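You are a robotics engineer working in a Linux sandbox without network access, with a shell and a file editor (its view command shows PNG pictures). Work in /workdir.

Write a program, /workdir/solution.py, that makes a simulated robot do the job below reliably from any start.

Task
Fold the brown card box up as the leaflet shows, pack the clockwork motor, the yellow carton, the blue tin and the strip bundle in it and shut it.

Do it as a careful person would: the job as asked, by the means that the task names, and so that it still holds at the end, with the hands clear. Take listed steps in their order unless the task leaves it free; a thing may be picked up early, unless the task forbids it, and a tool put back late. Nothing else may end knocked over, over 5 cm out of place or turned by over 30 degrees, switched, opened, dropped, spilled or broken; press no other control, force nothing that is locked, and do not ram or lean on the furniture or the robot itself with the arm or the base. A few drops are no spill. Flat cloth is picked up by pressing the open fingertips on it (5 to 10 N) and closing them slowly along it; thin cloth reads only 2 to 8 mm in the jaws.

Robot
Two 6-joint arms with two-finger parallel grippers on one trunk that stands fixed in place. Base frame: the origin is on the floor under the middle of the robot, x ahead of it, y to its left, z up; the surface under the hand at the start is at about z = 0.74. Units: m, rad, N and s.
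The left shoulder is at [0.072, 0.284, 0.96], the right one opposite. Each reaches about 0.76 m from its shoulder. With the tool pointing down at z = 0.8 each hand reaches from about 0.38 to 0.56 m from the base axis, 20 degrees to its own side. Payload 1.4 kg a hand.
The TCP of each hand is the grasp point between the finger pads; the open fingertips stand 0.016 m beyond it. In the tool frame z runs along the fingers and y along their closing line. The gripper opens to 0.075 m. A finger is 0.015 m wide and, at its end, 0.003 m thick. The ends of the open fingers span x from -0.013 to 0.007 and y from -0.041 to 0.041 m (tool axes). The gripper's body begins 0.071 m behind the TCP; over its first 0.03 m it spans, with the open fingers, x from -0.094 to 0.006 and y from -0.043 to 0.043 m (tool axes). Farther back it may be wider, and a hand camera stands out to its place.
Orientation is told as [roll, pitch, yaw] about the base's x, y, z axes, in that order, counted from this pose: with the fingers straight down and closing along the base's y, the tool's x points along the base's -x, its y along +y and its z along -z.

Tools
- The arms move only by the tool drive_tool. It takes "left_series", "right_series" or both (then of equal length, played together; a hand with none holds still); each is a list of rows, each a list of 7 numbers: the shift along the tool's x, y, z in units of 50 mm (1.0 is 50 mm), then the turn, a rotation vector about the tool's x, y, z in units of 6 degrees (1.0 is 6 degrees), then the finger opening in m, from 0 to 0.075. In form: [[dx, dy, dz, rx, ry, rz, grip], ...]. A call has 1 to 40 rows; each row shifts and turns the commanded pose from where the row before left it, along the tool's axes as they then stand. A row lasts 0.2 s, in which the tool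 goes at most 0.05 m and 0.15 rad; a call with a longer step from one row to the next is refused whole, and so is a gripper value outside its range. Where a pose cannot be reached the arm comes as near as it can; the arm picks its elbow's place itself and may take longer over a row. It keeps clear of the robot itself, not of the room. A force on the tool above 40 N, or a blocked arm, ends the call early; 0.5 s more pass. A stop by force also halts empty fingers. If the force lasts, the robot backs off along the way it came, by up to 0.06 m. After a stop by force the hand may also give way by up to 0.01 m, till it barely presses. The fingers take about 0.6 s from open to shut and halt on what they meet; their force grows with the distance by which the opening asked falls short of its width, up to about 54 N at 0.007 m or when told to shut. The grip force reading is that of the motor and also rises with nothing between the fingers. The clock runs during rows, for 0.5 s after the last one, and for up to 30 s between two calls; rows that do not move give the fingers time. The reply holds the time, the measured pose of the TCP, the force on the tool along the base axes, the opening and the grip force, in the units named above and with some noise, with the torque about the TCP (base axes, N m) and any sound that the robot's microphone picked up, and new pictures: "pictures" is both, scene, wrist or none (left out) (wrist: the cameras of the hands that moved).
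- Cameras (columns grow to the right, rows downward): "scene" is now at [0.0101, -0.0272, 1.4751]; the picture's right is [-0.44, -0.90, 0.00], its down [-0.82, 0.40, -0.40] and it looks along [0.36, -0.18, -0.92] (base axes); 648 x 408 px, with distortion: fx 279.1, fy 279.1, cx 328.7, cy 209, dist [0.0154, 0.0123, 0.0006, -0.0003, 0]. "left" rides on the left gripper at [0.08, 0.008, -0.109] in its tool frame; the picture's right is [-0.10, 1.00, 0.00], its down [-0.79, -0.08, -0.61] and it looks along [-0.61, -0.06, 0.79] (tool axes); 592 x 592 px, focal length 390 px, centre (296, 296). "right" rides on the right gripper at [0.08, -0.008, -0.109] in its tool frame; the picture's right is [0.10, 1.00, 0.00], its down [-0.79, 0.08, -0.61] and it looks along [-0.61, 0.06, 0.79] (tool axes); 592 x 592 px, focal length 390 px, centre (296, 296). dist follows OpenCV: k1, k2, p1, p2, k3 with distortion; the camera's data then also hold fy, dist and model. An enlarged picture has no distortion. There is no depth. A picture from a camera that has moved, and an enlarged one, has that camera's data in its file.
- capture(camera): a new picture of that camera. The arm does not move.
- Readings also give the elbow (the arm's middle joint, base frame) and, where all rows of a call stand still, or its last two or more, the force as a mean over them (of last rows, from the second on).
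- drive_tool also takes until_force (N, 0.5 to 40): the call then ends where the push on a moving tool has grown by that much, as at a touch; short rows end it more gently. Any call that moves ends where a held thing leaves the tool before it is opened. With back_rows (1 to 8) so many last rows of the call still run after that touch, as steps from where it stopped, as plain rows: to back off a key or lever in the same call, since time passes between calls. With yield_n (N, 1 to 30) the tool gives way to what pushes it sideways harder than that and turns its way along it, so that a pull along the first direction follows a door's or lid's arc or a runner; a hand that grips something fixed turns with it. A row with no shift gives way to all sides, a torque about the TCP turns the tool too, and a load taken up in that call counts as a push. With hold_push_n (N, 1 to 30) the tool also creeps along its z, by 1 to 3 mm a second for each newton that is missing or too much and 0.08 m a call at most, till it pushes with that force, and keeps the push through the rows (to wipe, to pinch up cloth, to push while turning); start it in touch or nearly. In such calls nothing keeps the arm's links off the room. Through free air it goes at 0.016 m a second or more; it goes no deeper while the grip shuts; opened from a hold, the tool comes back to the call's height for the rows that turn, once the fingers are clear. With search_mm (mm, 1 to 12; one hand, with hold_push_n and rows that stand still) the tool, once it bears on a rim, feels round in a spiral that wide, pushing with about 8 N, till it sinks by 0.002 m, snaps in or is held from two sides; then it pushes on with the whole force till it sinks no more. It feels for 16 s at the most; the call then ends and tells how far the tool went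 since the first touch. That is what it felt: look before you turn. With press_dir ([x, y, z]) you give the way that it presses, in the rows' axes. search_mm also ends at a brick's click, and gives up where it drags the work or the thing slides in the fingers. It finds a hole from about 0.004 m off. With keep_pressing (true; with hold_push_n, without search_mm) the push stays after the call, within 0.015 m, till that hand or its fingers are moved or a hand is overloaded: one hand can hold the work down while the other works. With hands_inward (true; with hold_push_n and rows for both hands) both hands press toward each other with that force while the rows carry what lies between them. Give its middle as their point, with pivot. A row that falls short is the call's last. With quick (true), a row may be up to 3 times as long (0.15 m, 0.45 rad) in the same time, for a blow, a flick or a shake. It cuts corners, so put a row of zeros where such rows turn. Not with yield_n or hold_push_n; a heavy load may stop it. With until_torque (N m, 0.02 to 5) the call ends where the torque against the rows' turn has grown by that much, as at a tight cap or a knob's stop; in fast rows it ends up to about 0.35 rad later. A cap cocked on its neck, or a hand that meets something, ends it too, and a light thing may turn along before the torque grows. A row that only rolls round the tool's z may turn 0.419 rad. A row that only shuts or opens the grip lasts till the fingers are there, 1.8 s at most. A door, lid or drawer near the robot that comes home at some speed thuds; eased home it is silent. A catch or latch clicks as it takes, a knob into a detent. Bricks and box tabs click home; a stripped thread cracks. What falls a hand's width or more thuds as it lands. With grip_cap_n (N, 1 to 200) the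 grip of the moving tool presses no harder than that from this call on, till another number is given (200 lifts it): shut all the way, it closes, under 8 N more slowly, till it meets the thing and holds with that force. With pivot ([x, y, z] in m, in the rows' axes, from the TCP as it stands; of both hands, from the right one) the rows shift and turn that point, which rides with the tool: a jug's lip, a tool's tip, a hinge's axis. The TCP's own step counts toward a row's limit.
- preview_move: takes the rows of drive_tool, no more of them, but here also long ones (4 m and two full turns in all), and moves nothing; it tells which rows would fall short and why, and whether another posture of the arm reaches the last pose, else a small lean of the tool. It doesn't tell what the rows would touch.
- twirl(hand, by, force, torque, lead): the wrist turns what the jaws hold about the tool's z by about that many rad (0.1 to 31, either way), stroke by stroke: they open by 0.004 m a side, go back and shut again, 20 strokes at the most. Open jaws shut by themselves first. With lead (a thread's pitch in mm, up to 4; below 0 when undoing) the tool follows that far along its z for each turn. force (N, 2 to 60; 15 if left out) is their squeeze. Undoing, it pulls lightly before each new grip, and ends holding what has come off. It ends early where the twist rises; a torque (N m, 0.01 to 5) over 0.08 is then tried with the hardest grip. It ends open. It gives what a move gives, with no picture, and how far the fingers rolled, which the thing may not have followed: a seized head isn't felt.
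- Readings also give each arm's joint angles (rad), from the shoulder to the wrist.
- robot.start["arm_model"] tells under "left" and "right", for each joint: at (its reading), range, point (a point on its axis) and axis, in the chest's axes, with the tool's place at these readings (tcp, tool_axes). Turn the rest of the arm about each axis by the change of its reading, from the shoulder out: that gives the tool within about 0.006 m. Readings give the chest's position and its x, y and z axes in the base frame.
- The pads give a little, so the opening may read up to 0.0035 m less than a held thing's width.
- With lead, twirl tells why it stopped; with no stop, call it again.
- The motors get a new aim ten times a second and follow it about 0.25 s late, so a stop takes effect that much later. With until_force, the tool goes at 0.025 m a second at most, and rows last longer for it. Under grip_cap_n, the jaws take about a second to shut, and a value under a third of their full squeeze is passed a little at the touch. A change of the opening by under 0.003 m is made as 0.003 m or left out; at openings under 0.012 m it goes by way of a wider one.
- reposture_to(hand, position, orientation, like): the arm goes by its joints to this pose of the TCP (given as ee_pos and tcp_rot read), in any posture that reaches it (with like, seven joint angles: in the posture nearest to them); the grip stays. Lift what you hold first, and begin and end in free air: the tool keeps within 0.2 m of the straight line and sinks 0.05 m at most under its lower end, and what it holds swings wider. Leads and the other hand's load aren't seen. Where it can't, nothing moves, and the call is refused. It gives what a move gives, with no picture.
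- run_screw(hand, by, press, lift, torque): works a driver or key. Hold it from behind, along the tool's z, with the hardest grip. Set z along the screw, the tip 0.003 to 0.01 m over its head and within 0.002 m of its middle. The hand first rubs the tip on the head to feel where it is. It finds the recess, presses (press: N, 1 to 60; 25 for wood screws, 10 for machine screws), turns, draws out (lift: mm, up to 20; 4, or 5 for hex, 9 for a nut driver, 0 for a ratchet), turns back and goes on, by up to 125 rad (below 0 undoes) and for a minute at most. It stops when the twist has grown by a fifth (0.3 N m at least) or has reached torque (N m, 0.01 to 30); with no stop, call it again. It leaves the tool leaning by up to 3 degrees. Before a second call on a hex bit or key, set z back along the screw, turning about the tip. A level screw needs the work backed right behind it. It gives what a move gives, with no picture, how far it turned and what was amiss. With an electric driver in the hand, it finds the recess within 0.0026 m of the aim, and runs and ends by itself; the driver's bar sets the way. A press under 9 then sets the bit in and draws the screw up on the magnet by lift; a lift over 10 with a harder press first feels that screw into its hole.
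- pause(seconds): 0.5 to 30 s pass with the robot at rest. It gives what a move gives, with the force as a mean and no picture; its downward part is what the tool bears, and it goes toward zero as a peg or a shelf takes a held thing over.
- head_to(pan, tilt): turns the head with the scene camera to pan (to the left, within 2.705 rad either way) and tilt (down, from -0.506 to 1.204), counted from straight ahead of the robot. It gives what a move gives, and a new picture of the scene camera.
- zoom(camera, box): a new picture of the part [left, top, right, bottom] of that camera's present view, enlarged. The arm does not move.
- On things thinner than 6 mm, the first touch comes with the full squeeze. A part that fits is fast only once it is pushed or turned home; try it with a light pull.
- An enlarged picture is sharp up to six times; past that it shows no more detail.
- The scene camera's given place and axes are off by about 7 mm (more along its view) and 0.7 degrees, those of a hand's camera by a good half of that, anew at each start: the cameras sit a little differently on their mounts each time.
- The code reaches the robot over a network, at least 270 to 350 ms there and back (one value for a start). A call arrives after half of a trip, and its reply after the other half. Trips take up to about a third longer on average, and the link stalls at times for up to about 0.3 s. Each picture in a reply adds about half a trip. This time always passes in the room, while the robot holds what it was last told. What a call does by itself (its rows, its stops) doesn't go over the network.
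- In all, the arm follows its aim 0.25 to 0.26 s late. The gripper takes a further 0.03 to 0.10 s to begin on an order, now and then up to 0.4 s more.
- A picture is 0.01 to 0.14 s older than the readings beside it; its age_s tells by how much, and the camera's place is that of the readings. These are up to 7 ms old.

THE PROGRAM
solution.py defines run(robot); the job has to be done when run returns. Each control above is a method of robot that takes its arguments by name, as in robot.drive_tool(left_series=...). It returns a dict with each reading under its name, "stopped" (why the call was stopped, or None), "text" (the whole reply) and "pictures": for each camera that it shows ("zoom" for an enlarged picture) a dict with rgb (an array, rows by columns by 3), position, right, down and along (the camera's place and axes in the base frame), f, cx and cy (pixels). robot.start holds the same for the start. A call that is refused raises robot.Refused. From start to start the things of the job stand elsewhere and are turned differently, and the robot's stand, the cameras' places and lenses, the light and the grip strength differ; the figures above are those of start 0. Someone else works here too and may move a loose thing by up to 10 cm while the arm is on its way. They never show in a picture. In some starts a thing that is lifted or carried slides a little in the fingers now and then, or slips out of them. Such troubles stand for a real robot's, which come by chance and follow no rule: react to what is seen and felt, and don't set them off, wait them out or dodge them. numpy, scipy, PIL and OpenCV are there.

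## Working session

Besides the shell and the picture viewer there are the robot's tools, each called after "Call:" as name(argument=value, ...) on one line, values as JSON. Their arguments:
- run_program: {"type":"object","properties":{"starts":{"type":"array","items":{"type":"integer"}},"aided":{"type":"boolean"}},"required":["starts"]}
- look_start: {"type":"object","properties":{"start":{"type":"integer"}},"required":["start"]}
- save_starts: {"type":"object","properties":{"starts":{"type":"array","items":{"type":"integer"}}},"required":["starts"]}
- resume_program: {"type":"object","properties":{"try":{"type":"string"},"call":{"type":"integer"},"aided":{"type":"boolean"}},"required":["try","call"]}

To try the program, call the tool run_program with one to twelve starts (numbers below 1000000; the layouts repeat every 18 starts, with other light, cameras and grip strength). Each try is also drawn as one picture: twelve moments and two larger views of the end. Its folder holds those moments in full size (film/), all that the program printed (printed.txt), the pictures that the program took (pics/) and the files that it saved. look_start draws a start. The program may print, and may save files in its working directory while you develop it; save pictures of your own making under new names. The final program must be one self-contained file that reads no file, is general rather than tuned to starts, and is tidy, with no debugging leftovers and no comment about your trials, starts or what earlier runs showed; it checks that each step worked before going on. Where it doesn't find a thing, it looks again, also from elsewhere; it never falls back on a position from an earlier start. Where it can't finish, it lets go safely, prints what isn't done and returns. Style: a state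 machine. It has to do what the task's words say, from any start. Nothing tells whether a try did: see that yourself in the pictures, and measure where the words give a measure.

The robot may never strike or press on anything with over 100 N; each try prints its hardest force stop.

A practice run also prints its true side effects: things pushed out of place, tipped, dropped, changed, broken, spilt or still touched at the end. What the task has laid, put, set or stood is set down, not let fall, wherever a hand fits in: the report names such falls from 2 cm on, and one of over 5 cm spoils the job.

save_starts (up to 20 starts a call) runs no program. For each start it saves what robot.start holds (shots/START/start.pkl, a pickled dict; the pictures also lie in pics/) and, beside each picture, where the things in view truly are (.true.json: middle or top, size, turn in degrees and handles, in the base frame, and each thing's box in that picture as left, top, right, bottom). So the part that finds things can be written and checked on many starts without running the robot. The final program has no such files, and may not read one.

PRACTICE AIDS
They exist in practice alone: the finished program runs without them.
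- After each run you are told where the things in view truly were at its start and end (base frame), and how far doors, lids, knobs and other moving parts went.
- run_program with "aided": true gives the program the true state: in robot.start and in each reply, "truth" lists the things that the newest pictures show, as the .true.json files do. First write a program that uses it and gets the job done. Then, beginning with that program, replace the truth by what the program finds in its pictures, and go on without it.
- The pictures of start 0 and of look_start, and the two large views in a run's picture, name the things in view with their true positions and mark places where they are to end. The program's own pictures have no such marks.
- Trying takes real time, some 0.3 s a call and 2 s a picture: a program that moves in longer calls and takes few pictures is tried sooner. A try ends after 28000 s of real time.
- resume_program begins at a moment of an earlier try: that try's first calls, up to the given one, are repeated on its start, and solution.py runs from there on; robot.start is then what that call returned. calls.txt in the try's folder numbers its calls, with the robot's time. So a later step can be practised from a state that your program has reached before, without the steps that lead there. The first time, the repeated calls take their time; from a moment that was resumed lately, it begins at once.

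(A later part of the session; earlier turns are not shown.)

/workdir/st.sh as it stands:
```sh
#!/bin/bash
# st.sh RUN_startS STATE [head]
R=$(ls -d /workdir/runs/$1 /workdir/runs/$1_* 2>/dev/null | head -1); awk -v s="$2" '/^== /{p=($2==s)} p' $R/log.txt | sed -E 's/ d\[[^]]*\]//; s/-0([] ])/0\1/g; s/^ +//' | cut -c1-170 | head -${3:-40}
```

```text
truly, at the start (base frame, m): brown card box middle [0.501, -0.092, 0.741], turned 151.0 degrees; clockwork motor middle [0.66, -0.449, 0.751], turned 59.0 degrees; brown card box inside top [0.5, -0.093, 0.743], turned 151.0 degrees; yellow carton middle [0.641, 0.14, 0.751], turned 89.0 degrees; blue tin middle [0.492, 0.21, 0.751], turned -102.0 degrees; strip bundle middle [0.483, -0.524, 0.748], turned 1.0 degrees; brown card box right front ear middle [0.45, 0.06, 0.741], turned to -0.0 degrees (shut 90.0, open 0.0); brown card box right side middle [0.397, -0.033, 0.741], turned to 0.0 degrees (shut 90.0, open 0.0); brown card box right lid wing middle [0.301, -0.228, 0.741], turned to 0.0 degrees (shut 90.0, open 0.0); brown card box right back ear middle [0.345, -0.127, 0.741], turned to 0.0 degrees (shut 90.0, open 0.0); brown card box lid middle [0.397, -0.278, 0.741], turned to 0.0 degrees (shut 90.0, open 0.0); brown card box lid flap middle [0.348, -0.364, 0.741], turned to 0.0 degrees (shut 90.0, open 0.0); brown card box front wall middle [0.555, 0.004, 0.741], turned to -0.0 degrees (shut 90.0, open 0.0); brown card box back wall middle [0.448, -0.187, 0.741], turned to -0.0 degrees (shut 90.0, open 0.0); brown card box wall top middle [0.57, 0.031, 0.741], turned to -0.0 degrees (shut 90.0, open 0.0); brown card box inner wall middle [0.585, 0.057, 0.741], turned to -0.0 degrees (shut 90.0, open 0.0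)
truly, at the end (base frame, m): blue tin middle [0.455, -0.005, 0.754], turned -140.0 degrees; brown card box wall top middle [0.447, 0.115, 0.797], turned to 82.9 degrees (shut 90.0, open 0.0); brown card box front wall middle [0.448, 0.118, 0.769], turned to 89.5 degrees (shut 90.0, open 0.0); brown card box inner wall middle [0.447, 0.111, 0.77], turned to 96.3 degrees (shut 90.0, open 0.0); brown card box lid flap middle [0.446, 0.106, 0.767], turned to 85.3 degrees (shut 90.0, open 0.0); brown card box right side middle [0.342, 0.056, 0.769], turned to 89.7 degrees (shut 90.0, open 0.0); brown card box right lid wing middle [0.347, 0.05, 0.772], turned to 92.7 degrees (shut 90.0, open 0.0); brown card box lid middle [0.43, 0.031, 0.793], turned to 94.5 degrees (shut 90.0, open 0.0); brown card box right back ear middle [0.355, -0.027, 0.769], turned to 90.0 degrees (shut 90.0, open 0.0); brown card box left lid wing middle [0.516, 0.016, 0.772], turned to 91.9 degrees (shut 90.0, open 0.0); brown card box left side middle [0.522, 0.02, 0.769], turned to 89.7 degrees (shut 90.0, open 0.0)
truly, parts that move: brown card box right front ear turns from 90 (shut) to 0 (open) degrees: -0 at the start, -37.8 to 155.3 on the way, 89.6 at the end; brown card box right side turns from 90 (shut) to 0 (open) degrees: 0 at the start, 0 to 149.4 on the way, 89.7 at the end; brown card box right lid wing turns from 90 (shut) to 0 (open) degrees: 0 at the start, 0 to 155.6 on the way, 92.7 at the end; brown card box right back ear turns from 90 (shut) to 0 (open) degrees: 0 at the start, -37.7 to 161.1 on the way, 90 at the end; brown card box lid turns from 90 (shut) to 0 (open) degrees: 0 at the start, -0.3 to 94.6 on the way, 94.5 at the end; brown card box lid flap turns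 from 90 (shut) to 0 (open) degrees: 0 at the start, -18.1 to 133.2 on the way, 85.3 at the end; brown card box front wall turns from 90 (shut) to 0 (open) degrees: -0 at the start, -0 to 90.5 on the way, 89.5 at the end; brown card box back wall turns from 90 (shut) to 0 (open) degrees: -0 at the start, -0.5 to 90.5 on the way, 87.9 at the end
The box is folded, packed and shut.

start 35: the program ran to its end; ended at 1177 s after 505 calls; force stops 0; side effects: none; picture: runs/077_start35/film.png
truly, at the start (base frame, m): brown card box middle [0.355, -0.109, 0.741], turned -173.0 degrees; clockwork motor middle [0.417, -0.52, 0.751], turned -170.0 degrees; brown card box inside top [0.356, -0.111, 0.743], turned -173.0 degrees; yellow carton middle [0.272, 0.186, 0.751], turned 138.0 degrees; blue tin middle [0.462, 0.231, 0.751], turned -73.0 degrees; strip bundle middle [0.245, -0.503, 0.748], turned 33.0 degrees; brown card box lid middle [0.383, -0.321, 0.741], turned to 0.0 degrees (shut 90.0, open 0.0); brown card box right front ear middle [0.224, -0.018, 0.741], turned to -0.0 degrees (shut 90.0, open 0.0); brown card box wall top middle [0.338, 0.03, 0.741], turned to -0.0 degrees (shut 90.0, open 0.0); brown card box front wall middle [0.341, -0.001, 0.741], turned to -0.0 degrees (shut 90.0, open 0.0); brown card box inner wall middle [0.334, 0.06, 0.741], turned to -0.0 degrees (shut 90.0, open 0.0); brown card box back wall middle [0.369, -0.218, 0.741], turned to -0.0 degrees (shut 90.0, open 0.0); brown card box right lid wing middle [0.276, -0.338, 0.741], turned to 0.0 degrees (shut 90.0, open 0.0); brown card box lid flap middle [0.395, -0.419, 0.741], turned to 0.0 degrees (shut 90.0, open 0.0); brown card box right back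 ear middle [0.251, -0.231, 0.741], turned to 0.0 degrees (shut 90.0, open 0.0); brown card box left lid wing middle [0.49, -0.31, 0.741], turned to 0.0 degrees (shut 90.0, open 0.0)
truly, at the end (base frame, m): brown card box middle [0.427, 0.037, 0.741], turned 171.0 degrees; blue tin middle [0.464, 0.059, 0.754], turned -165.0 degrees; brown card box wall top middle [0.439, 0.114, 0.797], turned to 84.3 degrees (shut 90.0, open 0.0); brown card box front wall middle [0.439, 0.118, 0.769], turned to 89.5 degrees (shut 90.0, open 0.0); brown card box inner wall middle [0.438, 0.111, 0.77], turned to 94.9 degrees (shut 90.0, open 0.0); brown card box lid flap middle [0.438, 0.106, 0.767], turned to 85.4 degrees (shut 90.0, open 0.0); brown card box right side middle [0.336, 0.051, 0.769], turned to 89.7 degrees (shut 90.0, open 0.0); brown card box right lid wing middle [0.341, 0.046, 0.772], turned to 91.4 degrees (shut 90.0, open 0.0); brown card box lid middle [0.426, 0.03, 0.793], turned to 94.4 degrees (shut 90.0, open 0.0)
truly, parts that move: brown card box lid turns from 90 (shut) to 0 (open) degrees: 0 at the start, -1.9 to 94.4 on the way, 94.4 at the end; brown card box right front ear turns from 90 (shut) to 0 (open) degrees: -0 at the start, -53.8 to 154.8 on the way, 89.6 at the end; brown card box wall top turns from 90 (shut) to 0 (open) degrees: -0 at the start, -0 to 97.8 on the way, 84.3 at the end; brown card box front wall turns from 90 (shut) to 0 (open) degrees: -0 at the start, -0 to 90.5 on the way, 89.5 at the end; brown card box inner wall turns from 90 (shut) to 0 (open) degrees: -0 at the start, -1.1 to 109.4 on the way, 94.9 at the end; brown card box back wall turns from 90 (shut) to 0 (open) degrees: -0 at the start, -1.1 to 90.5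 on the way, 87.8 at the end; brown card box right lid wing turns from 90 (shut) to 0 (open) degrees: 0 at the start, 0 to 153.9 on the way, 91.4 at the end; brown card box lid flap turns from 90 (shut) to 0 (open) degrees: 0 at the start, -18.9 to 134.2 on the way, 85.4 at the end
The box is folded, packed and shut.

start 49: the program ran to its end; ended at 1493 s after 651 calls; force stops 1, the hardest at 40 N; side effects: none; picture: runs/077_start49/film.png
truly, at the start (base frame, m): brown card box middle [0.294, 0.02, 0.741], turned -167.0 degrees; clockwork motor middle [0.274, -0.438, 0.751], turned -30.0 degrees; brown card box inside top [0.294, 0.019, 0.743], turned -167.0 degrees; yellow carton middle [0.433, 0.264, 0.751], turned -171.0 degrees; blue tin middle [0.311, 0.328, 0.751], turned 4.0 degrees; brown card box lid middle [0.343, -0.187, 0.741], turned to 0.0 degrees (shut 90.0, open 0.0); brown card box front wall middle [0.268, 0.127, 0.741], turned to -0.0 degrees (shut 90.0, open 0.0); brown card box lid flap middle [0.366, -0.284, 0.741], turned to 0.0 degrees (shut 90.0, open 0.0); brown card box right lid wing middle [0.239, -0.216, 0.741], turned to 0.0 degrees (shut 90.0, open 0.0); brown card box wall top middle [0.261, 0.157, 0.741], turned to -0.0 degrees (shut 90.0, open 0.0); brown card box left front ear middle [0.385, 0.152, 0.741], turned to -0.0 degrees (shut 90.0, open 0.0); brown card box left side middle [0.41, 0.048, 0.741], turned to 0.0 degrees (shut 90.0, open 0.0); brown card box inner wall middle [0.254, 0.186, 0.741], turned to -0.0 degrees (shut 90.0, open 0.0); brown card box left lid wing middle [0.449, -0.165, 0.741], turned to 0.0 degrees (shut 90.0, open 0.0); brown card box back wall middle [0.319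, -0.086, 0.741], turned to -0.0 degrees (shut 90.0, open 0.0); brown card box right back ear middle [0.203, -0.112, 0.741], turned to 0.0 degrees (shut 90.0, open 0.0)
truly, at the end (base frame, m): brown card box middle [0.397, 0.08, 0.741], turned 172.0 degrees; clockwork motor middle [0.357, 0.049, 0.754], turned -9.0 degrees; brown card box inside top [0.397, 0.079, 0.743], turned 172.0 degrees; yellow carton middle [0.431, 0.036, 0.754], turned -178.0 degrees; blue tin middle [0.37, 0.105, 0.754], turned 68.0 degrees; strip bundle middle [0.18, -0.489, 0.748], turned 165.0 degrees; brown card box lid flap middle [0.355, -0.199, 0.813], turned to 75.7 degrees (shut 90.0, open 0.0); brown card box wall top middle [0.409, 0.158, 0.797], turned to 89.0 degrees (shut 90.0, open 0.0); brown card box front wall middle [0.409, 0.161, 0.769], turned to 89.5 degrees (shut 90.0, open 0.0); brown card box inner wall middle [0.408, 0.154, 0.77], turned to 90.3 degrees (shut 90.0, open 0.0); brown card box right side middle [0.307, 0.094, 0.769], turned to 91.3 degrees (shut 90.0, open 0.0); brown card box left lid wing middle [0.452, -0.137, 0.789], turned to 92.7 degrees (shut 90.0, open 0.0); brown card box lid middle [0.366, -0.127, 0.768], turned to 11.6 degrees (shut 90.0, open 0.0); brown card box right lid wing middle [0.281, -0.112, 0.789], turned to 91.4 degrees (shut 90.0, open 0.0); brown card box left side middle [0.488, 0.067, 0.769], turned to 89.5 degrees (shut 90.0, open 0.0)
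truly, parts that move: brown card box lid turns from 90 (shut) to 0 (open) degrees: 0 at the start, -1 to 61.6 on the way, 11.6 at the end; brown card box front wall turns from 90 (shut) to 0 (open) degrees: -0 at the start, -0 to 90.5 on the way, 89.5 at the end; brown card box lid flap turns from 90 (shut) to 0 (open) degrees: 0 at the start, -21.5 to 132.9 on the way, 75.7 at the end; brown card box right lid wing turns from 90 (shut) to 0 (open) degrees: 0 at the start, 0 to 153.4 on the way, 91.4 at the end; brown card box wall top turns from 90 (shut) to 0 (open) degrees: -0 at the start, -0.3 to 97.3 on the way, 89 at the end; brown card box left front ear turns from 90 (shut) to 0 (open) degrees: -0 at the start, -39.2 to 155.9 on the way, 89.6 at the end; brown card box left side turns from 90 (shut) to 0 (open) degrees: 0 at the start, 0 to 149.9 on the way, 89.5 at the end; brown card box inner wall turns from 90 (shut) to 0 (open) degrees: -0 at the start, -0.2 to 110.3 on the way, 90.3 at the end
raise the front wall: the jaws did not get the card
fold the inner wall: a move was cut short: stopped in row 13 (right hand): the force on the tool passed its limit at 40 N (the readings are from after the stop); the commanded pose is now the measured one
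pack the strip bundle: the thing has met something on its way down
pack the strip bundle: the thing has met something on its way down
pack the strip bundle: the thing has met something on its way down
pack the strip bundle: the thing has met something on its way down
pack the strip bundle: the thing has met something on its way down
Not done: pack the strip bundle, shut the lid, press the lid home.

start 52: the program ran to its end; ended at 1242 s after 532 calls; force stops 0; side effects: none; picture: runs/077_start52/film.png
truly, at the start (base frame, m): brown card box middle [0.267, -0.003, 0.741], turned -161.0 degrees; clockwork motor middle [0.311, -0.465, 0.751], turned -18.0 degrees; brown card box inside top [0.267, -0.005, 0.743], turned -161.0 degrees; yellow carton middle [0.507, 0.234, 0.751], turned -34.0 degrees; blue tin middle [0.284, 0.291, 0.751], turned 38.0 degrees; strip bundle middle [0.198, -0.368, 0.748], turned -123.0 degrees; brown card box lid middle [0.338, -0.204, 0.741], turned to 0.0 degrees (shut 90.0, open 0.0); brown card box left front ear middle [0.343, 0.138, 0.741], turned to -0.0 degrees (shut 90.0, open 0.0); brown card box left side middle [0.379, 0.037, 0.741], turned to 0.0 degrees (shut 90.0, open 0.0); brown card box front wall middle [0.231, 0.1, 0.741], turned to -0.0 degrees (shut 90.0, open 0.0); brown card box lid flap middle [0.37, -0.298, 0.741], turned to 0.0 degrees (shut 90.0, open 0.0); brown card box right lid wing middle [0.237, -0.243, 0.741], turned to 0.0 degrees (shut 90.0, open 0.0); brown card box wall top middle [0.22, 0.129, 0.741], turned to -0.0 degrees (shut 90.0, open 0.0); brown card box back wall middle [0.303, -0.106, 0.741], turned to -0.0 degrees (shut 90.0, open 0.0); brown card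 box left lid wing middle [0.441, -0.172, 0.741], turned to 0.0 degrees (shut 90.0, open 0.0); brown card box inner wall middle [0.21, 0.158, 0.741], turned to -0.0 degrees (shut 90.0, open 0.0)
truly, at the end (base frame, m): brown card box middle [0.429, 0.046, 0.741], turned 172.0 degrees; blue tin middle [0.464, 0.073, 0.754], turned -36.0 degrees; brown card box wall top middle [0.44, 0.124, 0.797], turned to 86.3 degrees (shut 90.0, open 0.0); brown card box front wall middle [0.44, 0.127, 0.769], turned to 89.5 degrees (shut 90.0, open 0.0); brown card box inner wall middle [0.439, 0.12, 0.77], turned to 92.9 degrees (shut 90.0, open 0.0); brown card box lid flap middle [0.438, 0.116, 0.767], turned to 85.3 degrees (shut 90.0, open 0.0); brown card box right side middle [0.338, 0.059, 0.769], turned to 89.7 degrees (shut 90.0, open 0.0); brown card box right lid wing middle [0.343, 0.054, 0.772], turned to 92.0 degrees (shut 90.0, open 0.0); brown card box lid middle [0.428, 0.039, 0.793], turned to 94.6 degrees (shut 90.0, open 0.0)
truly, parts that move: brown card box lid turns from 90 (shut) to 0 (open) degrees: 0 at the start, -0.1 to 94.6 on the way, 94.6 at the end; brown card box left front ear turns from 90 (shut) to 0 (open) degrees: -0 at the start, -41.8 to 148 on the way, 89.6 at the end; brown card box left side turns from 90 (shut) to 0 (open) degrees: 0 at the start, 0 to 150.6 on the way, 90 at the end; brown card box front wall turns from 90 (shut) to 0 (open) degrees: -0 at the start, -0 to 90.6 on the way, 89.5 at the end; brown card box lid flap turns from 90 (shut) to 0 (open) degrees: 0 at the start, -20.2 to 133.6 on the way, 85.3 at the end; brown card box right lid wing turns from 90 (shut) to 0 (open) degrees: 0 at the start, 0 to 154.5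 on the way, 92 at the end; brown card box wall top turns from 90 (shut) to 0 (open) degrees: -0 at the start, -0 to 97.4 on the way, 86.3 at the end; brown card box back wall turns from 90 (shut) to 0 (open) degrees: -0 at the start, -1.3 to 90.5 on the way, 87.9 at the end
The box is folded, packed and shut.

start 39: the program ran to its end; ended at 1354 s after 587 calls; force stops 0; side effects: none; picture: runs/077_start39/film.png
truly, at the start (base frame, m): brown card box middle [0.474, -0.092, 0.741], turned 155.0 degrees; clockwork motor middle [0.515, -0.587, 0.751], turned 120.0 degrees; brown card box inside top [0.474, -0.094, 0.743], turned 155.0 degrees; blue tin middle [0.379, 0.229, 0.751], turned -150.0 degrees; strip bundle middle [0.407, -0.441, 0.748], turned -151.0 degrees; brown card box right side middle [0.366, -0.042, 0.741], turned to 0.0 degrees (shut 90.0, open 0.0); brown card box right front ear middle [0.411, 0.055, 0.741], turned to -0.0 degrees (shut 90.0, open 0.0); brown card box right back ear middle [0.321, -0.14, 0.741], turned to 0.0 degrees (shut 90.0, open 0.0); brown card box lid flap middle [0.343, -0.376, 0.741], turned to 0.0 degrees (shut 90.0, open 0.0); brown card box front wall middle [0.52, 0.007, 0.741], turned to -0.0 degrees (shut 90.0, open 0.0); brown card box wall top middle [0.533, 0.035, 0.741], turned to -0.0 degrees (shut 90.0, open 0.0); brown card box inner wall middle [0.546, 0.063, 0.741], turned to -0.0 degrees (shut 90.0, open 0.0); brown card box back wall middle [0.428, -0.191, 0.741], turned to -0.0 degrees (shut 90.0, open 0.0); brown card box right lid wing middle [0.285, -0.244, 0.741], turned to 0.0 degrees (shut 90.0, open 0.0); brown card box lid middle [0.385, -0.286, 0.741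], turned to 0.0 degrees (shut 90.0, open 0.0); brown card box left lid wing middle [0.482, -0.334, 0.741], turned to 0.0 degrees (shut 90.0, open 0.0)
truly, at the end (base frame, m): brown card box middle [0.432, 0.057, 0.741], turned 171.0 degrees; clockwork motor middle [0.393, 0.036, 0.754], turned 170.0 degrees; brown card box inside top [0.432, 0.056, 0.743], turned 171.0 degrees; yellow carton middle [0.481, 0.009, 0.754], turned 163.0 degrees; blue tin middle [0.474, 0.081, 0.754], turned -19.0 degrees; strip bundle middle [0.4, 0.099, 0.751], turned -150.0 degrees; brown card box wall top middle [0.445, 0.135, 0.796], turned to 93.6 degrees (shut 90.0, open 0.0); brown card box front wall middle [0.446, 0.138, 0.769], turned to 89.5 degrees (shut 90.0, open 0.0); brown card box inner wall middle [0.445, 0.131, 0.769], turned to 85.6 degrees (shut 90.0, open 0.0); brown card box lid flap middle [0.421, -0.013, 0.937], turned to 76.6 degrees (shut 90.0, open 0.0); brown card box right side middle [0.342, 0.072, 0.769], turned to 89.7 degrees (shut 90.0, open 0.0); brown card box right lid wing middle [0.333, -0.011, 0.86], turned to 89.8 degrees (shut 90.0, open 0.0); brown card box lid middle [0.415, -0.047, 0.86], turned to 47.8 degrees (shut 90.0, open 0.0); brown card box right back ear middle [0.358, -0.01, 0.769], turned to 88.6 degrees (shut 90.0, open 0.0)
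truly, parts that move: brown card box right side turns from 90 (shut) to 0 (open) degrees: 0 at the start, -0.1 to 149.2 on the way, 89.7 at the end; brown card box right front ear turns from 90 (shut) to 0 (open) degrees: -0 at the start, -36.8 to 153.1 on the way, 89.6 at the end; brown card box right back ear turns from 90 (shut) to 0 (open) degrees: 0 at the start, -36.8 to 155 on the way, 88.6 at the end; brown card box lid flap turns from 90 (shut) to 0 (open) degrees: 0 at the start, -20.3 to 133.7 on the way, 76.6 at the end; brown card box front wall turns from 90 (shut) to 0 (open) degrees: -0 at the start, -0 to 90.6 on the way, 89.5 at the end; brown card box wall top turns from 90 (shut) to 0 (open) degrees: -0 at the start, -0 to 97.2 on the way, 93.6 at the end; brown card box inner wall turns from 90 (shut) to 0 (open) degrees: -0 at the start, -0 to 108.3 on the way, 85.6 at the end; brown card box back wall turns from 90 (shut) to 0 (open) degrees: -0 at the start, -2.9 to 90.7 on the way, 81.4 at the end
Not done: shut the lid, press the lid home.

start 45: the program ran to its end; ended at 1249 s after 539 calls; force stops 0; side effects: none; picture: runs/077_start45/film.png
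truly, at the start (base frame, m): brown card box middle [0.414, -0.032, 0.741], turned 142.0 degrees; clockwork motor middle [0.542, -0.395, 0.751], turned -101.0 degrees; brown card box inside top [0.413, -0.033, 0.743], turned 142.0 degrees; yellow carton middle [0.356, 0.219, 0.751], turned 70.0 degrees; blue tin middle [0.267, 0.185, 0.751], turned 165.0 degrees; strip bundle middle [0.323, -0.539, 0.748], turned 106.0 degrees; brown card box left lid wing middle [0.367, -0.27, 0.741], turned to 0.0 degrees (shut 90.0, open 0.0); brown card box right side middle [0.32, 0.041, 0.741], turned to 0.0 degrees (shut 90.0, open 0.0); brown card box right back ear middle [0.254, -0.044, 0.741], turned to 0.0 degrees (shut 90.0, open 0.0); brown card box left back ear middle [0.442, -0.19, 0.741], turned to 0.0 degrees (shut 90.0, open 0.0); brown card box lid middle [0.283, -0.201, 0.741], turned to 0.0 degrees (shut 90.0, open 0.0); brown card box lid flap middle [0.222, -0.279, 0.741], turned to 0.0 degrees (shut 90.0, open 0.0); brown card box right front ear middle [0.386, 0.126, 0.741], turned to -0.0 degrees (shut 90.0, open 0.0); brown card box back wall middle [0.347, -0.118, 0.741], turned to -0.0 degrees (shut 90.0, open 0.0); brown card box right lid wing middle [0.196, -0.137, 0.741], turned to 0.0 degrees (shut 90.0, open 0.0); brown card box front wall middle [0.481, 0.054, 0.741], turned to -0.0 degrees (shut 90.0, open 0.0)
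truly, at the end (base frame, m): brown card box middle [0.441, 0.036, 0.741], turned 169.0 degrees; clockwork motor middle [0.393, 0.009, 0.754], turned 170.0 degrees; brown card box inside top [0.44, 0.034, 0.743], turned 169.0 degrees; yellow carton middle [0.469, -0.006, 0.754], turned 69.0 degrees; blue tin middle [0.417, 0.071, 0.754], turned 154.0 degrees; brown card box wall top middle [0.456, 0.113, 0.797], turned to 87.0 degrees (shut 90.0, open 0.0); brown card box front wall middle [0.457, 0.116, 0.769], turned to 89.5 degrees (shut 90.0, open 0.0); brown card box inner wall middle [0.455, 0.109, 0.77], turned to 92.2 degrees (shut 90.0, open 0.0); brown card box lid flap middle [0.454, 0.105, 0.77], turned to 86.5 degrees (shut 90.0, open 0.0); brown card box right side middle [0.351, 0.054, 0.769], turned to 89.7 degrees (shut 90.0, open 0.0); brown card box right lid wing middle [0.355, 0.049, 0.774], turned to 92.0 degrees (shut 90.0, open 0.0); brown card box lid middle [0.439, 0.029, 0.795], turned to 93.4 degrees (shut 90.0, open 0.0)
truly, parts that move: brown card box left lid wing turns from 90 (shut) to 0 (open) degrees: 0 at the start, -0.7 to 155.6 on the way, 92.6 at the end; brown card box right side turns from 90 (shut) to 0 (open) degrees: 0 at the start, 0 to 149.7 on the way, 89.7 at the end; brown card box right back ear turns from 90 (shut) to 0 (open) degrees: 0 at the start, -38.7 to 156.7 on the way, 92.6 at the end; brown card box left back ear turns from 90 (shut) to 0 (open) degrees: 0 at the start, -28.1 to 163.4 on the way, 93.9 at the end; brown card box lid turns from 90 (shut) to 0 (open) degrees: 0 at the start, -0.2 to 93.6 on the way, 93.4 at the end; brown card box lid flap turns from 90 (shut) to 0 (open) degrees: 0 at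 the start, -18.4 to 134.9 on the way, 86.5 at the end; brown card box right front ear turns from 90 (shut) to 0 (open) degrees: -0 at the start, -38.8 to 154.8 on the way, 89.6 at the end; brown card box back wall turns from 90 (shut) to 0 (open) degrees: -0 at the start, -0.2 to 90.5 on the way, 87.8 at the end
raise the front wall: the jaws did not get the card
The box is folded, packed and shut.

start 44: the program ran to its end; ended at 757 s after 313 calls; force stops 1, the hardest at 88 N; side effects: none; picture: runs/077_start44/film.png
truly, at the start (base frame, m): brown card box middle [0.35, -0.035, 0.741], turned -172.0 degrees; clockwork motor middle [0.425, -0.527, 0.751], turned 76.0 degrees; brown card box inside top [0.35, -0.037, 0.743], turned -172.0 degrees; yellow carton middle [0.348, 0.237, 0.751], turned -16.0 degrees; blue tin middle [0.436, 0.315, 0.751], turned 154.0 degrees; strip bundle middle [0.287, -0.477, 0.748], turned 47.0 degrees; brown card box lid middle [0.379, -0.247, 0.741], turned to 0.0 degrees (shut 90.0, open 0.0); brown card box right front ear middle [0.217, 0.055, 0.741], turned to -0.0 degrees (shut 90.0, open 0.0); brown card box front wall middle [0.335, 0.073, 0.741], turned to -0.0 degrees (shut 90.0, open 0.0); brown card box wall top middle [0.33, 0.104, 0.741], turned to -0.0 degrees (shut 90.0, open 0.0); brown card box right lid wing middle [0.272, -0.265, 0.741], turned to 0.0 degrees (shut 90.0, open 0.0); brown card box inner wall middle [0.326, 0.134, 0.741], turned to -0.0 degrees (shut 90.0, open 0.0); brown card box lid flap middle [0.392, -0.345, 0.741], turned to 0.0 degrees (shut 90.0, open 0.0); brown card box right side middle [0.231, -0.052, 0.741], turned to 0.0 degrees (shut 90.0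, open 0.0); brown card box back wall middle [0.364, -0.144, 0.741], turned to -0.0 degrees (shut 90.0, open 0.0); brown card box left lid wing middle [0.486, -0.235, 0.741], turned to 0.0 degrees (shut 90.0, open 0.0)
truly, at the end (base frame, m): brown card box middle [0.349, 0.337, 0.763], turned -174.0 degrees; clockwork motor middle [0.425, -0.527, 0.751], turned 76.0 degrees; brown card box inside top [0.35, 0.336, 0.765], turned -174.0 degrees; strip bundle middle [0.287, -0.477, 0.748], turned 47.0 degrees; brown card box inner wall middle [0.338, 0.447, 0.828], turned to 72.9 degrees (shut 90.0, open 0.0); brown card box wall top middle [0.337, 0.461, 0.804], turned to 10.4 degrees (shut 90.0, open 0.0); brown card box right front ear middle [0.275, 0.414, 0.794], turned to 79.0 degrees (shut 90.0, open 0.0); brown card box right side middle [0.255, 0.328, 0.791], turned to 82.8 degrees (shut 90.0, open 0.0); brown card box left front ear middle [0.406, 0.425, 0.793], turned to 84.0 degrees (shut 90.0, open 0.0); brown card box left side middle [0.443, 0.347, 0.791], turned to 85.4 degrees (shut 90.0, open 0.0); brown card box front wall middle [0.339, 0.439, 0.782], turned to 42.7 degrees (shut 90.0, open 0.0); brown card box right back ear middle [0.26, 0.221, 0.79], turned to -11.4 degrees (shut 90.0, open 0.0); brown card box left back ear middle [0.458, 0.241, 0.791], turned to -9.2 degrees (shut 90.0, open 0.0); brown card box back wall middle [0.361, 0.229, 0.763], turned to -0.0 degrees (shut 90.0, open 0.0); brown card box lid middle [0.371, 0.125, 0.764], turned to 0.4 degrees (shut 90.0, open 0.0); brown card box right lid wing middle [0.264, 0.111, 0.764], turned to 0.0 degrees (shut 90.0, open 0.0)
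truly, parts that move: brown card box lid turns from 90 (shut) to 0 (open) degrees: 0 at the start, -0.8 to 1.5 on the way, 0.4 at the end; brown card box right front ear turns from 90 (shut) to 0 (open) degrees: -0 at the start, -27.4 to 132.4 on the way, 79 at the end; brown card box front wall turns from 90 (shut) to 0 (open) degrees: -0 at the start, -0 to 91.4 on the way, 42.7 at the end; brown card box wall top turns from 90 (shut) to 0 (open) degrees: -0 at the start, -0.8 to 59.3 on the way, 10.4 at the end; brown card box right lid wing turns from 90 (shut) to 0 (open) degrees: 0 at the start, 0 to 0.1 on the way, 0 at the end; brown card box inner wall turns from 90 (shut) to 0 (open) degrees: -0 at the start, -1.3 to 123.7 on the way, 72.9 at the end; brown card box lid flap turns from 90 (shut) to 0 (open) degrees: 0 at the start, 0 to 1.6 on the way, 1.6 at the end; brown card box right side turns from 90 (shut) to 0 (open) degrees: 0 at the start, 0 to 146.3 on the way, 82.8 at the end
fold the inner wall: a move was cut short: stopped in row 6 (left hand): the force on the tool passed its limit at 88 N (the readings are from after the stop); the commanded pose is now the measured one
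fold the inner wall: the box cannot be made out
fold the inner wall: a move was cut short: stopped in row 10 (left hand): the arm was blocked; the commanded pose is now the measured one
letting go: a move was cut short: stopped in row 2 (left hand): the arm was blocked; the commanded pose is now the measured one
fold the inner wall: a move was cut short: stopped in row 10 (left hand): the arm was blocked (forearm on something outside); the commanded pose is now the measured one
letting go: a move was cut short: stopped in row 2 (left hand): the arm was blocked; the commanded pose is now the measured one
Not done: fold the inner wall, press the tabs home, fold the near back ear, fold the far back ear, raise the back wall, fold the near wing, fold the far wing, fold the flap, place the tray, pack the clockwork motor, pack the yellow carton, pack the blue tin, pack the strip bundle, shut the lid, press the lid home.

start 36: the program ran to its end; ended at 1284 s after 567 calls; force stops 2, the hardest at 40 N; side effects: none; picture: runs/077_start36/film.png
truly, at the start (base frame, m): brown card box middle [0.297, -0.152, 0.741], turned -154.0 degrees; clockwork motor middle [0.271, -0.538, 0.751], turned 14.0 degrees; brown card box inside top [0.298, -0.154, 0.743], turned -154.0 degrees; yellow carton middle [0.513, 0.089, 0.751], turned 65.0 degrees; blue tin middle [0.27, 0.195, 0.751], turned 128.0 degrees; strip bundle middle [0.391, -0.525, 0.748], turned 58.0 degrees; brown card box right back ear middle [0.236, -0.301, 0.741], turned to 0.0 degrees (shut 90.0, open 0.0); brown card box back wall middle [0.344, -0.251, 0.741], turned to -0.0 degrees (shut 90.0, open 0.0); brown card box right lid wing middle [0.293, -0.394, 0.741], turned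 to 0.0 degrees (shut 90.0, open 0.0); brown card box right side middle [0.19, -0.204, 0.741], turned to 0.0 degrees (shut 90.0, open 0.0); brown card box lid middle [0.389, -0.345, 0.741], turned to 0.0 degrees (shut 90.0, open 0.0); brown card box left back ear middle [0.451, -0.198, 0.741], turned to 0.0 degrees (shut 90.0, open 0.0); brown card box lid flap middle [0.432, -0.434, 0.741], turned to 0.0 degrees (shut 90.0, open 0.0); brown card box left lid wing middle [0.488, -0.301, 0.741], turned to 0.0 degrees (shut 90.0, open 0.0); brown card box right front ear middle [0.143, -0.106, 0.741], turned to -0.0 degrees (shut 90.0, open 0.0); brown card box left side middle [0.405, -0.101, 0.741], turned to 0.0 degrees (shut 90.0, open 0.0)
truly, at the end (base frame, m): brown card box middle [0.434, 0.043, 0.741], turned 160.0 degrees; blue tin middle [0.475, 0.059, 0.754], turned -73.0 degrees; brown card box right front ear middle [0.403, 0.138, 0.769], turned to 89.6 degrees (shut 90.0, open 0.0); brown card box wall top middle [0.461, 0.117, 0.797], turned to 86.0 degrees (shut 90.0, open 0.0); brown card box right side middle [0.348, 0.075, 0.769], turned to 89.7 degrees (shut 90.0, open 0.0); brown card box front wall middle [0.462, 0.12, 0.769], turned to 89.5 degrees (shut 90.0, open 0.0); brown card box right lid wing middle [0.35, 0.069, 0.772], turned to 89.1 degrees (shut 90.0, open 0.0); brown card box inner wall middle [0.46, 0.113, 0.77], turned to 93.2 degrees (shut 90.0, open 0.0); brown card box lid flap middle [0.458, 0.109, 0.767], turned to 85.2 degrees (shut 90.0, open 0.0); brown card box lid middle [0.431, 0.036, 0.793], turned to 94.6 degrees (shut 90.0, open 0.0); leaflet middle [0.652, -0.301, 0.873], turned -94.0 degrees; brown card box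 right back ear middle [0.348, -0.009, 0.769], turned to 89.5 degrees (shut 90.0, open 0.0); brown card box back wall middle [0.405, -0.035, 0.769], turned to 87.9 degrees (shut 90.0, open 0.0); brown card box left lid wing middle [0.513, 0.009, 0.772], turned to 92.1 degrees (shut 90.0, open 0.0); brown card box left side middle [0.52, 0.011, 0.769], turned to 89.7 degrees (shut 90.0, open 0.0)
truly, parts that move: brown card box right back ear turns from 90 (shut) to 0 (open) degrees: 0 at the start, -29.3 to 148.2 on the way, 89.5 at the end; brown card box back wall turns from 90 (shut) to 0 (open) degrees: -0 at the start, -2.8 to 90.5 on the way, 87.9 at the end; brown card box right lid wing turns from 90 (shut) to 0 (open) degrees: 0 at the start, 0 to 149.9 on the way, 89.1 at the end; brown card box right side turns from 90 (shut) to 0 (open) degrees: 0 at the start, 0 to 147.4 on the way, 89.7 at the end; brown card box lid turns from 90 (shut) to 0 (open) degrees: 0 at the start, -1.8 to 94.6 on the way, 94.6 at the end; brown card box left back ear turns from 90 (shut) to 0 (open) degrees: 0 at the start, -32.9 to 165.2 on the way, 94.2 at the end; brown card box lid flap turns from 90 (shut) to 0 (open) degrees: 0 at the start, -17.8 to 130.9 on the way, 85.2 at the end; brown card box left lid wing turns from 90 (shut) to 0 (open) degrees: 0 at the start, -1.1 to 154.8 on the way, 92.1 at the end
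fold the inner wall: a move was cut short: stopped in row 14 (right hand): the force on the tool passed its limit at 40 N (the readings are from after the stop); the commanded pose is now the measured one
fold the inner wall: a move was cut short: stopped in row 14 (right hand): the force on the tool passed its limit at 40 N (the readings are from after the stop); the commanded pose is now the measured one
The box is folded, packed and shut.

start 41: the program ran to its end; ended at 1260 s after 547 calls; force stops 1, the hardest at 40 N; side effects: none; picture: runs/077_start41/film.png
truly, at the start (base frame, m): brown card box middle [0.406, -0.016, 0.741], turned -170.0 degrees; clockwork motor middle [0.646, -0.328, 0.751], turned 173.0 degrees; brown card box inside top [0.406, -0.018, 0.743], turned -170.0 degrees; yellow carton middle [0.293, 0.322, 0.751], turned 83.0 degrees; blue tin middle [0.36, 0.245, 0.751], turned 101.0 degrees; strip bundle middle [0.418, -0.434, 0.748], turned 124.0 degrees; brown card box right back ear middle [0.307, -0.143, 0.741], turned to 0.0 degrees (shut 90.0, open 0.0); brown card box right front ear middle [0.27, 0.069, 0.741], turned to -0.0 degrees (shut 90.0, open 0.0); brown card box right side middle [0.288, -0.037, 0.741], turned to 0.0 degrees (shut 90.0, open 0.0); brown card box right lid wing middle [0.336, -0.248, 0.741], turned to 0.0 degrees (shut 90.0, open 0.0); brown card box back wall middle [0.425, -0.124, 0.741], turned to -0.0 degrees (shut 90.0, open 0.0); brown card box front wall middle [0.387, 0.091, 0.741], turned to -0.0 degrees (shut 90.0, open 0.0); brown card box wall top middle [0.382, 0.122, 0.741], turned to -0.0 degrees (shut 90.0, open 0.0); brown card box inner wall middle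 [0.377, 0.152, 0.741], turned to -0.0 degrees (shut 90.0, open 0.0); brown card box lid middle [0.442, -0.226, 0.741], turned to 0.0 degrees (shut 90.0, open 0.0); brown card box left back ear middle [0.542, -0.102, 0.741], turned to 0.0 degrees (shut 90.0, open 0.0)
truly, at the end (base frame, m): brown card box middle [0.428, 0.043, 0.741], turned 167.0 degrees; clockwork motor middle [0.389, 0.082, 0.754], turned 167.0 degrees; yellow carton middle [0.476, 0.063, 0.754], turned -16.0 degrees; blue tin middle [0.451, 0.005, 0.754], turned 147.0 degrees; brown card box right front ear middle [0.385, 0.133, 0.769], turned to 89.6 degrees (shut 90.0, open 0.0); brown card box wall top middle [0.446, 0.119, 0.797], turned to 84.4 degrees (shut 90.0, open 0.0); brown card box front wall middle [0.446, 0.122, 0.769], turned to 89.5 degrees (shut 90.0, open 0.0); brown card box inner wall middle [0.445, 0.115, 0.77], turned to 94.8 degrees (shut 90.0, open 0.0); brown card box lid flap middle [0.444, 0.111, 0.767], turned to 85.4 degrees (shut 90.0, open 0.0); brown card box right side middle [0.338, 0.064, 0.769], turned to 89.7 degrees (shut 90.0, open 0.0); brown card box right lid wing middle [0.343, 0.058, 0.772], turned to 92.0 degrees (shut 90.0, open 0.0); brown card box lid middle [0.426, 0.036, 0.793], turned to 94.4 degrees (shut 90.0, open 0.0)
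truly, parts that move: brown card box right back ear turns from 90 (shut) to 0 (open) degrees: 0 at the start, -55.6 to 157.2 on the way, 90.1 at the end; brown card box right front ear turns from 90 (shut) to 0 (open) degrees: -0 at the start, -55.6 to 151.7 on the way, 89.6 at the end; brown card box right side turns from 90 (shut) to 0 (open) degrees: 0 at the start, 0 to 154.2 on the way, 89.7 at the end; brown card box right lid wing turns from 90 (shut) to 0 (open) degrees: 0 at the start, 0 to 155.2 on the way, 92 at the end; brown card box back wall turns from 90 (shut) to 0 (open) degrees: -0 at the start, -0 to 90.5 on the way, 87.9 at the end; brown card box front wall turns from 90 (shut) to 0 (open) degrees: -0 at the start, -0 to 90.4 on the way, 89.5 at the end; brown card box wall top turns from 90 (shut) to 0 (open) degrees: -0 at the start, -0.1 to 96.7 on the way, 84.4 at the end; brown card box inner wall turns from 90 (shut) to 0 (open) degrees: -0 at the start, -0 to 108.6 on the way, 94.8 at the end
raise the front wall: the jaws did not get the card
fold the inner wall: a move was cut short: stopped in row 13 (right hand): the force on the tool passed its limit at 40 N (the readings are from after the stop); the commanded pose is now the measured one
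The box is folded, packed and shut.
```

```bash
cd /workdir; ./st.sh 077_start29 22 60 | grep -v choose | head -60
```

```text
== 22 shut the lid call 514 t1166
look 515 [426.  41. 171.] BW4 LID11 m0 | 1 0 0 LID9
~ 516 l[-6 -106 93]e[-1 -2 2]F[0 1 -1] | 1 0 0 NBE82
. 517 l[-8 -104 14]e[-3 0 1]F[0 0 0] | 1 0 0 
. 519 l[-1 -90 2]e[1 -4 1]F[0 2 -13] | 1 0 0 
~ 520 r[-6 336 122]e[-1 1 1]F[0 -1 -1] | 1 0 0 
. 521 r[-6 321 11]e[-2 1 2]F[0 -1 -1] | 1 0 0 
. 523 r[0 77 58]e[0 -8 10]F[0 -3 -1] | 1 -7 0 NBE90 BW90 LID18
. 524 r[3 153 88]e[3 -1 -4]F[0 2 2] | 1 -7 0 BW47 LID16
. 525 r[4 8 94]e[4 9 -10]F[0 -2 -1] | 1 -7 0 BW90 LID64
. 526 l[-3 -105 65]e[1 0 -4]F[0 0 1] | 1 -7 0 
. 527 l[-6 -91 102]e[-1 -1 -2]F[0 0 0] r[4 8 94]e[4 9 -10]F[0 -2 -1] | 1 -7 0 
. 528 l[-8 -65 92]e[-4 -3 3]F[0 3 -1] | 1 -7 0 BW88 LID67 FL113
. 529 l[-8 -66 76]e[-4 -4 -1]F[1 2 0] r[4 3 86]e[4 11 -4]F[0 -2 -4] | 1 -7 0 LID72 FL119
. 530 l[-5 -72 65]e[-1 -4 -4]F[0 2 1] r[4 -1 78]e[4 10 0]F[0 -2 -5] | 1 -7 0 BW90 LID78 FL117
. 531 l[-3 -120 96]e[2 0 -5]F[0 0 1] r[3 -1 76]e[3 12 9]F[-1 -4 -9] | 1 -7 0 LID79 FL97
. 532 l[-3 -170 129]e[2 0 -2]F[0 0 1] r[3 -2 77]e[3 11 16]F[-1 -4 -14] | 1 -7 0 
. 533 r[-1 -13 146]e[-1 1 -5]F[0 0 1] | 0 -9 0 BW82 LID58 FL76
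~ 534 r[20 488 289]e[-2 -2 -1]F[0 0 1] | 0 -9 0 LID47
s r 3 1 -1 -> 1 0 -1
~ 536 l[141 -301 289]e[-1 1 -1]F[0 0 1] | 0 -9 0 
s l 1 -1 -1 -> 1 -1 -1
look 538 [427.  49. 172.] BW54 LID43 m0 | 1 -1 0 LID47
~ 539 l[-3 -105 91]e[2 -1 0]F[0 1 0] | 1 -1 0 
. 540 l[-5 -106 13]e[-1 -2 0]F[0 1 0] | 1 -1 0 BW50
. 542 l[-4 -89 2]e[0 -4 1]F[0 2 -13] | 1 -1 0 
~ 543 r[-8 337 122]e[-3 2 1]F[0 -1 -1] | 1 -1 0 
. 544 r[-9 323 10]e[-4 3 1]F[0 -1 -1] | 1 -1 0 
. 546 r[1 75 59]e[1 -10 11]F[0 -3 -1] | 2 -6 0 BW90 LID49
. 547 r[2 153 90]e[2 -1 -2]F[0 1 1] | 2 -6 0 BW50 LID46
. 548 r[4 1 95]e[4 2 -9]F[0 -1 -1] | 2 -6 0 BW90 LID66
. 549 l[-2 -106 65]e[3 -1 -4]F[0 0 1] | 2 -6 0 
. 550 l[-4 -91 102]e[1 -1 -2]F[0 0 0] r[4 1 95]e[4 2 -9]F[0 -1 -1] | 2 -6 0 
. 551 l[-10 -65 95]e[-4 -3 6]F[0 3 -2] | 1 -4 0 BW86 LID72 FL100
. 552 l[-10 -67 78]e[-4 -4 1]F[0 3 -1] r[4 -3 86]e[4 5 -5]F[0 -1 -3] | 1 -4 0 LID78 FL107
. 553 l[-9 -72 70]e[-3 -3 1]F[0 2 0] r[3 -6 77]e[3 5 -1]F[0 -2 -4] | 1 -4 0 LID83 FL99
. 554 l[-4 -120 96]e[1 0 -5]F[0 -1 2] r[3 -6 78]e[3 7 11]F[-1 -3 -9] | 1 -4 0 BW87 FL93
. 555 l[-5 -91 102]e[0 -1 -2]F[0 0 0] r[5 -2 91]e[5 -1 -13]F[0 1 1] | 1 -4 0 
. 556 l[-4 -52 95]e[1 5 6]F[0 1 -1] | 1 -4 0 
. 557 l[-5 -52 84]e[0 6 7]F[0 1 -1] r[4 -4 78]e[4 3 -13]F[0 0 0] | 1 -4 0 
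. 558 l[-5 -54 82]e[0 10 13]F[0 0 -2] r[5 -5 77]e[5 6 -1]F[-1 -2 -5] | 1 -4 0 
. 559 l[-3 -117 99]e[2 3 -2]F[0 -1 1] r[4 -6 77]e[4 7 10]F[-1 -3 -9] | 1 -5 0 
. 560 l[-5 -90 103]e[0 0 -1]F[0 0 0] r[5 -2 91]e[5 -1 -13]F[0 0 1] | 1 -5 0 
. 561 l[-4 -48 95]e[2 5 5]F[0 1 -1] | 1 -5 0 
. 562 l[-5 -47 83]e[1 7 6]F[0 0 -1] r[6 -4 77]e[6 3 -13]F[0 0 0] | 1 -5 0 
. 563 l[-5 -50 81]e[0 11 12]F[0 0 -2] r[6 -4 77]e[6 7 -1]F[-1 -2 -5] | 1 -5 0 
. 564 l[-4 -118 99]e[1 2 -2]F[0 -1 1] r[5 -6 77]e[5 7 10]F[-1 -3 -9] | 0 -5 0 
!FAIL shut the lid the flap does not go in
. 565 l[-3 -118 100]e[0 0 1]F[0 0 0] r[6 -6 79]e[0 0 2]F[0 0 -1] | 0 -5 0 
. 566 l[5 -160 157]e[1 1 -3]F[0 -1 1] | 0 -5 0 
~ 567 l[138 -294 291]e[-3 0 1]F[0 0 0] | 0 -5 0 
s l 3 0 1 -> 2 0 1
```

```bash
cd /workdir && ./st.sh 077_start39 22 60 | grep -v choose | head -50; grep -n "WT" runs/077_start39/log.txt | tail -20 | cut -c1-170
```

```text
== 22 shut the lid call 471 t1063
look 472 [436.  39. 170.] BW4 LID12 m0 | 0 -1 0 LID14
~ 473 l[-3 -105 91]e[2 -1 0]F[0 0 0] | 0 -1 0 
. 474 l[-6 -105 16]e[-1 -1 3]F[0 1 -1] | 0 -1 0 
. 476 l[-1 -90 -1]e[3 -5 -2]F[-1 1 -12] | 0 -1 0 
~ 477 r[-5 337 122]e[0 2 1]F[0 -1 -1] | 0 -1 0 
. 478 r[-5 323 10]e[0 3 1]F[0 -2 -1] | 0 -1 0 
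. 480 r[1 76 56]e[1 -9 8]F[0 -2 0] | 0 -9 1 BW90 LID25
. 481 r[2 154 89]e[2 0 -3]F[0 1 1] | 0 -9 1 BW44 LID21
. 482 r[4 7 93]e[4 8 -11]F[0 -2 -1] | 0 -9 1 BW90 LID60
. 483 l[-2 -106 65]e[2 -1 -4]F[0 0 1] | 0 -9 1 
. 484 l[-4 -91 102]e[1 -1 -2]F[0 0 0] r[4 6 93]e[4 8 -10]F[0 -2 -1] | 0 -9 1 
. 485 l[-7 -64 93]e[-2 -2 4]F[0 2 -1] | 0 -9 1 FL114
. 486 l[-7 -65 77]e[-1 -2 0]F[0 2 0] r[4 2 85]e[4 10 -5]F[0 -3 -4] | 0 -9 1 LID67 FL120
. 487 l[-5 -70 67]e[1 -2 -2]F[0 2 0] r[4 -1 75]e[4 10 -3]F[-1 -2 -4] | 0 -9 1 LID74 FL116
. 488 l[-2 -120 96]e[3 0 -5]F[0 -1 1] r[3 -3 71]e[3 10 4]F[-1 -3 -7] | 0 -9 1 LID77 FL98
. 489 l[-4 -171 129]e[1 -1 -2]F[0 0 0] r[3 -3 71]e[3 10 11]F[-1 -4 -11] | 0 -9 1 NBE98
. 490 r[-2 -11 148]e[-2 3 -3]F[0 0 0] | 0 -10 1 BW80 LID56 FL77
~ 491 r[18 489 289]e[-3 0 -1]F[0 0 1] | 0 -10 1 FBE95 LID45
s r 3 0 -1 -> 2 0 -0
~ 493 l[157 -285 291]e[-1 2 1]F[0 0 0] | 0 -10 1 
s l 1 -2 1 -> 0 -1 1
look 495 [438.  47. 172.] BW56 LID38 m0 | 0 -1 0 LID45
~ 496 l[-5 -106 92]e[0 -2 1]F[0 1 -1] | 0 -1 0 NBE89
. 497 l[-5 -105 15]e[0 -1 2]F[0 1 -1] | 0 -1 0 BW50
. 499 l[-2 -89 -2]e[2 -4 -3]F[0 1 -12] | 0 -1 0 
~ 500 r[-5 336 123]e[0 1 2]F[0 -1 -1] | 0 -1 0 
. 501 r[-5 321 10]e[0 1 0]F[0 -1 0] | 0 -1 0 
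. 503 r[0 73 59]e[0 -12 11]F[0 -2 0] | 0 -4 0 BW90 LID48
. 504 r[3 152 89]e[3 -1 -3]F[0 2 1] | 0 -4 0 BW49 LID44
. 505 r[4 2 95]e[4 3 -9]F[0 -1 -1] | 0 -4 0 BW90 LID63
. 506 l[-3 -104 65]e[2 1 -4]F[0 -1 1] | 0 -4 0 
. 507 l[-4 -90 102]e[1 0 -2]F[0 0 0] r[4 2 95]e[4 3 -9]F[0 -1 -1] | 0 -4 0 
. 508 l[-7 -62 94]e[-1 1 5]F[0 2 -1] | 0 -4 0 BW85 LID69 FL99
. 509 l[-7 -63 81]e[-2 1 4]F[0 2 -1] r[4 -3 83]e[4 5 -7]F[0 -1 -2] | 0 -4 0 LID75 FL108
. 510 l[-6 -69 72]e[0 1 3]F[0 2 -1] r[3 -6 75]e[3 5 -3]F[0 -1 -3] | 0 -4 0 BW87 LID80 FL97
. 511 l[-2 -120 97]e[3 0 -4]F[0 -1 1] r[3 -10 74]e[3 3 7]F[-1 -2 -7] | 0 -4 0 BW90 LID77
. 512 l[-3 -171 129]e[2 -1 -2]F[0 0 0] r[3 -11 74]e[3 3 14]F[-1 -3 -11] | 0 -4 0 
. 513 r[-1 -12 148]e[-1 2 -2]F[0 0 0] | 0 -4 0 BW81 LID57 FL77
~ 514 r[33 496 290]e[-2 -1 0]F[0 0 0] | 0 -4 0 FBE90 LID46
s r 2 1 0 -> 1 0 -1
~ 516 l[149 -281 289]e[-1 2 -1]F[0 0 1] | 0 -4 0 
s l 1 -2 -1 -> 1 -1 -1
look 518 [438.  52. 172.] BW50 LID47 m0 | 0 1 0 LID46
~ 519 l[-4 -105 93]e[0 -1 1]F[0 0 0] | 0 1 0 
. 520 l[-5 -105 14]e[0 -1 1]F[0 0 0] | 0 1 0 BW50
. 522 l[-2 -90 -1]e[3 -4 -2]F[-1 1 -12] | 0 1 0 
~ 523 r[-5 336 122]e[0 1 1]F[0 -1 -1] | 0 1 0 
. 524 r[-6 322 10]e[-1 2 1]F[0 -1 -1] | 0 1 0 
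. 526 r[0 73 60]e[0 -12 12]F[0 -2 -1] | 1 -2 0 BW90 LID50
206:    . 198 l[-9 -73 91]e[-5 -1 3]F[1 2 -1]o1.9 | -1 -1 -1 FW86 WT23 IW1
213:  look 205 [431.  72. 177.] FW46 WT19 m0 | -1 -0 -1 FW41 WT23
215:  look 206 [431.  72. 177.] FW46 WT19 IW0 m0 | -1 -0 -1 FW41 WT23 IW3
223:    . 213 l[-5 -147 81]e[-0 2 -0]F[0 0 0]o61.0 | -1 -0 -1 FW58 WT26
224:    . 214 l[-5 -109 88]e[-0 5 -0]F[0 1 1]o61.0 | -1 -0 -1 FW78 WT30 IW4
225:    . 215 l[-5 -83 84]e[-1 5 2]F[0 1 -1]o61.0 | -1 -0 -1 FFE92 NFE91 FW90 WT37 IW7
226:    . 216 l[-6 -72 73]e[-1 2 4]F[-0 -0 -5]o61.0 | -1 -0 -1 FFE94 NFE93 WT56 IW13
227:    . 217 l[-6 -72 56]e[-2 0 2]F[-0 -1 -5]o61.2 | -1 -0 -1 FS87 FW89 WT79
228:    . 218 l[-6 -75 44]e[-1 -2 0]F[0 -2 -5]o61.2 | -1 -0 -1 FS90 NS90 FFE90 NFE90 WT97 IW19
232:    . 222 l[1 -71 4]e[6 6 -1]F[-1 -1 -7]o22.8 | -1 -0 -1 WT86 IW79
233:    . 223 l[2 -73 4]e[7 5 -1]F[-1 -1 -2]o18.7 | -1 -0 -1 WT78 IW92
234:    . 224 l[2 -80 5]e[7 -4 -0]F[-1 1 -1]o8.4 | -1 -0 -1 WT72 IW108
235:    . 225 l[-4 -91 16]e[1 1 -1]F[-0 -0 0]o40.3 | -1 -0 -1 WT78 IW101
236:    . 226 l[-4 -94 16]e[1 -2 0]F[-0 -17 -0]o41.5 r[-12 50 0]e[3 9 -6]F[0 10 -14] | -1 -0 -1 WT80
245:  look 234 [432.  72. 177.] FW90 WT24 IW89 m0 | -0 -1 -1 FW90 WT81 IW99
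252:    . 240 l[5 -76 58]e[4 1 -0]F[-0 -0 -28] | -0 -1 -1 WT90 IW89
271:    . 256 r[15 107 19]e[-15 1 4]F[-0 -1 -1]o45.4 | -1 -2 1/1 WT92 NBE76
328:    . 306 r[6 120 223]e[3 15 -2]F[-1 -2 1]o2.2 | 2 -0 -1/3 WT94 LID36 FL-20
333:    . 311 l[14 -80 98]e[0 -1 -3]F[0 -0 1]o34.6 | 2 -0 -0 WT92 BW20
350:    . 325 r[122 193 122]e[8 8 -8]F[-1 -1 1]o2.2 | 1 -1 -0/1 WT94 LID27 NWG28
```

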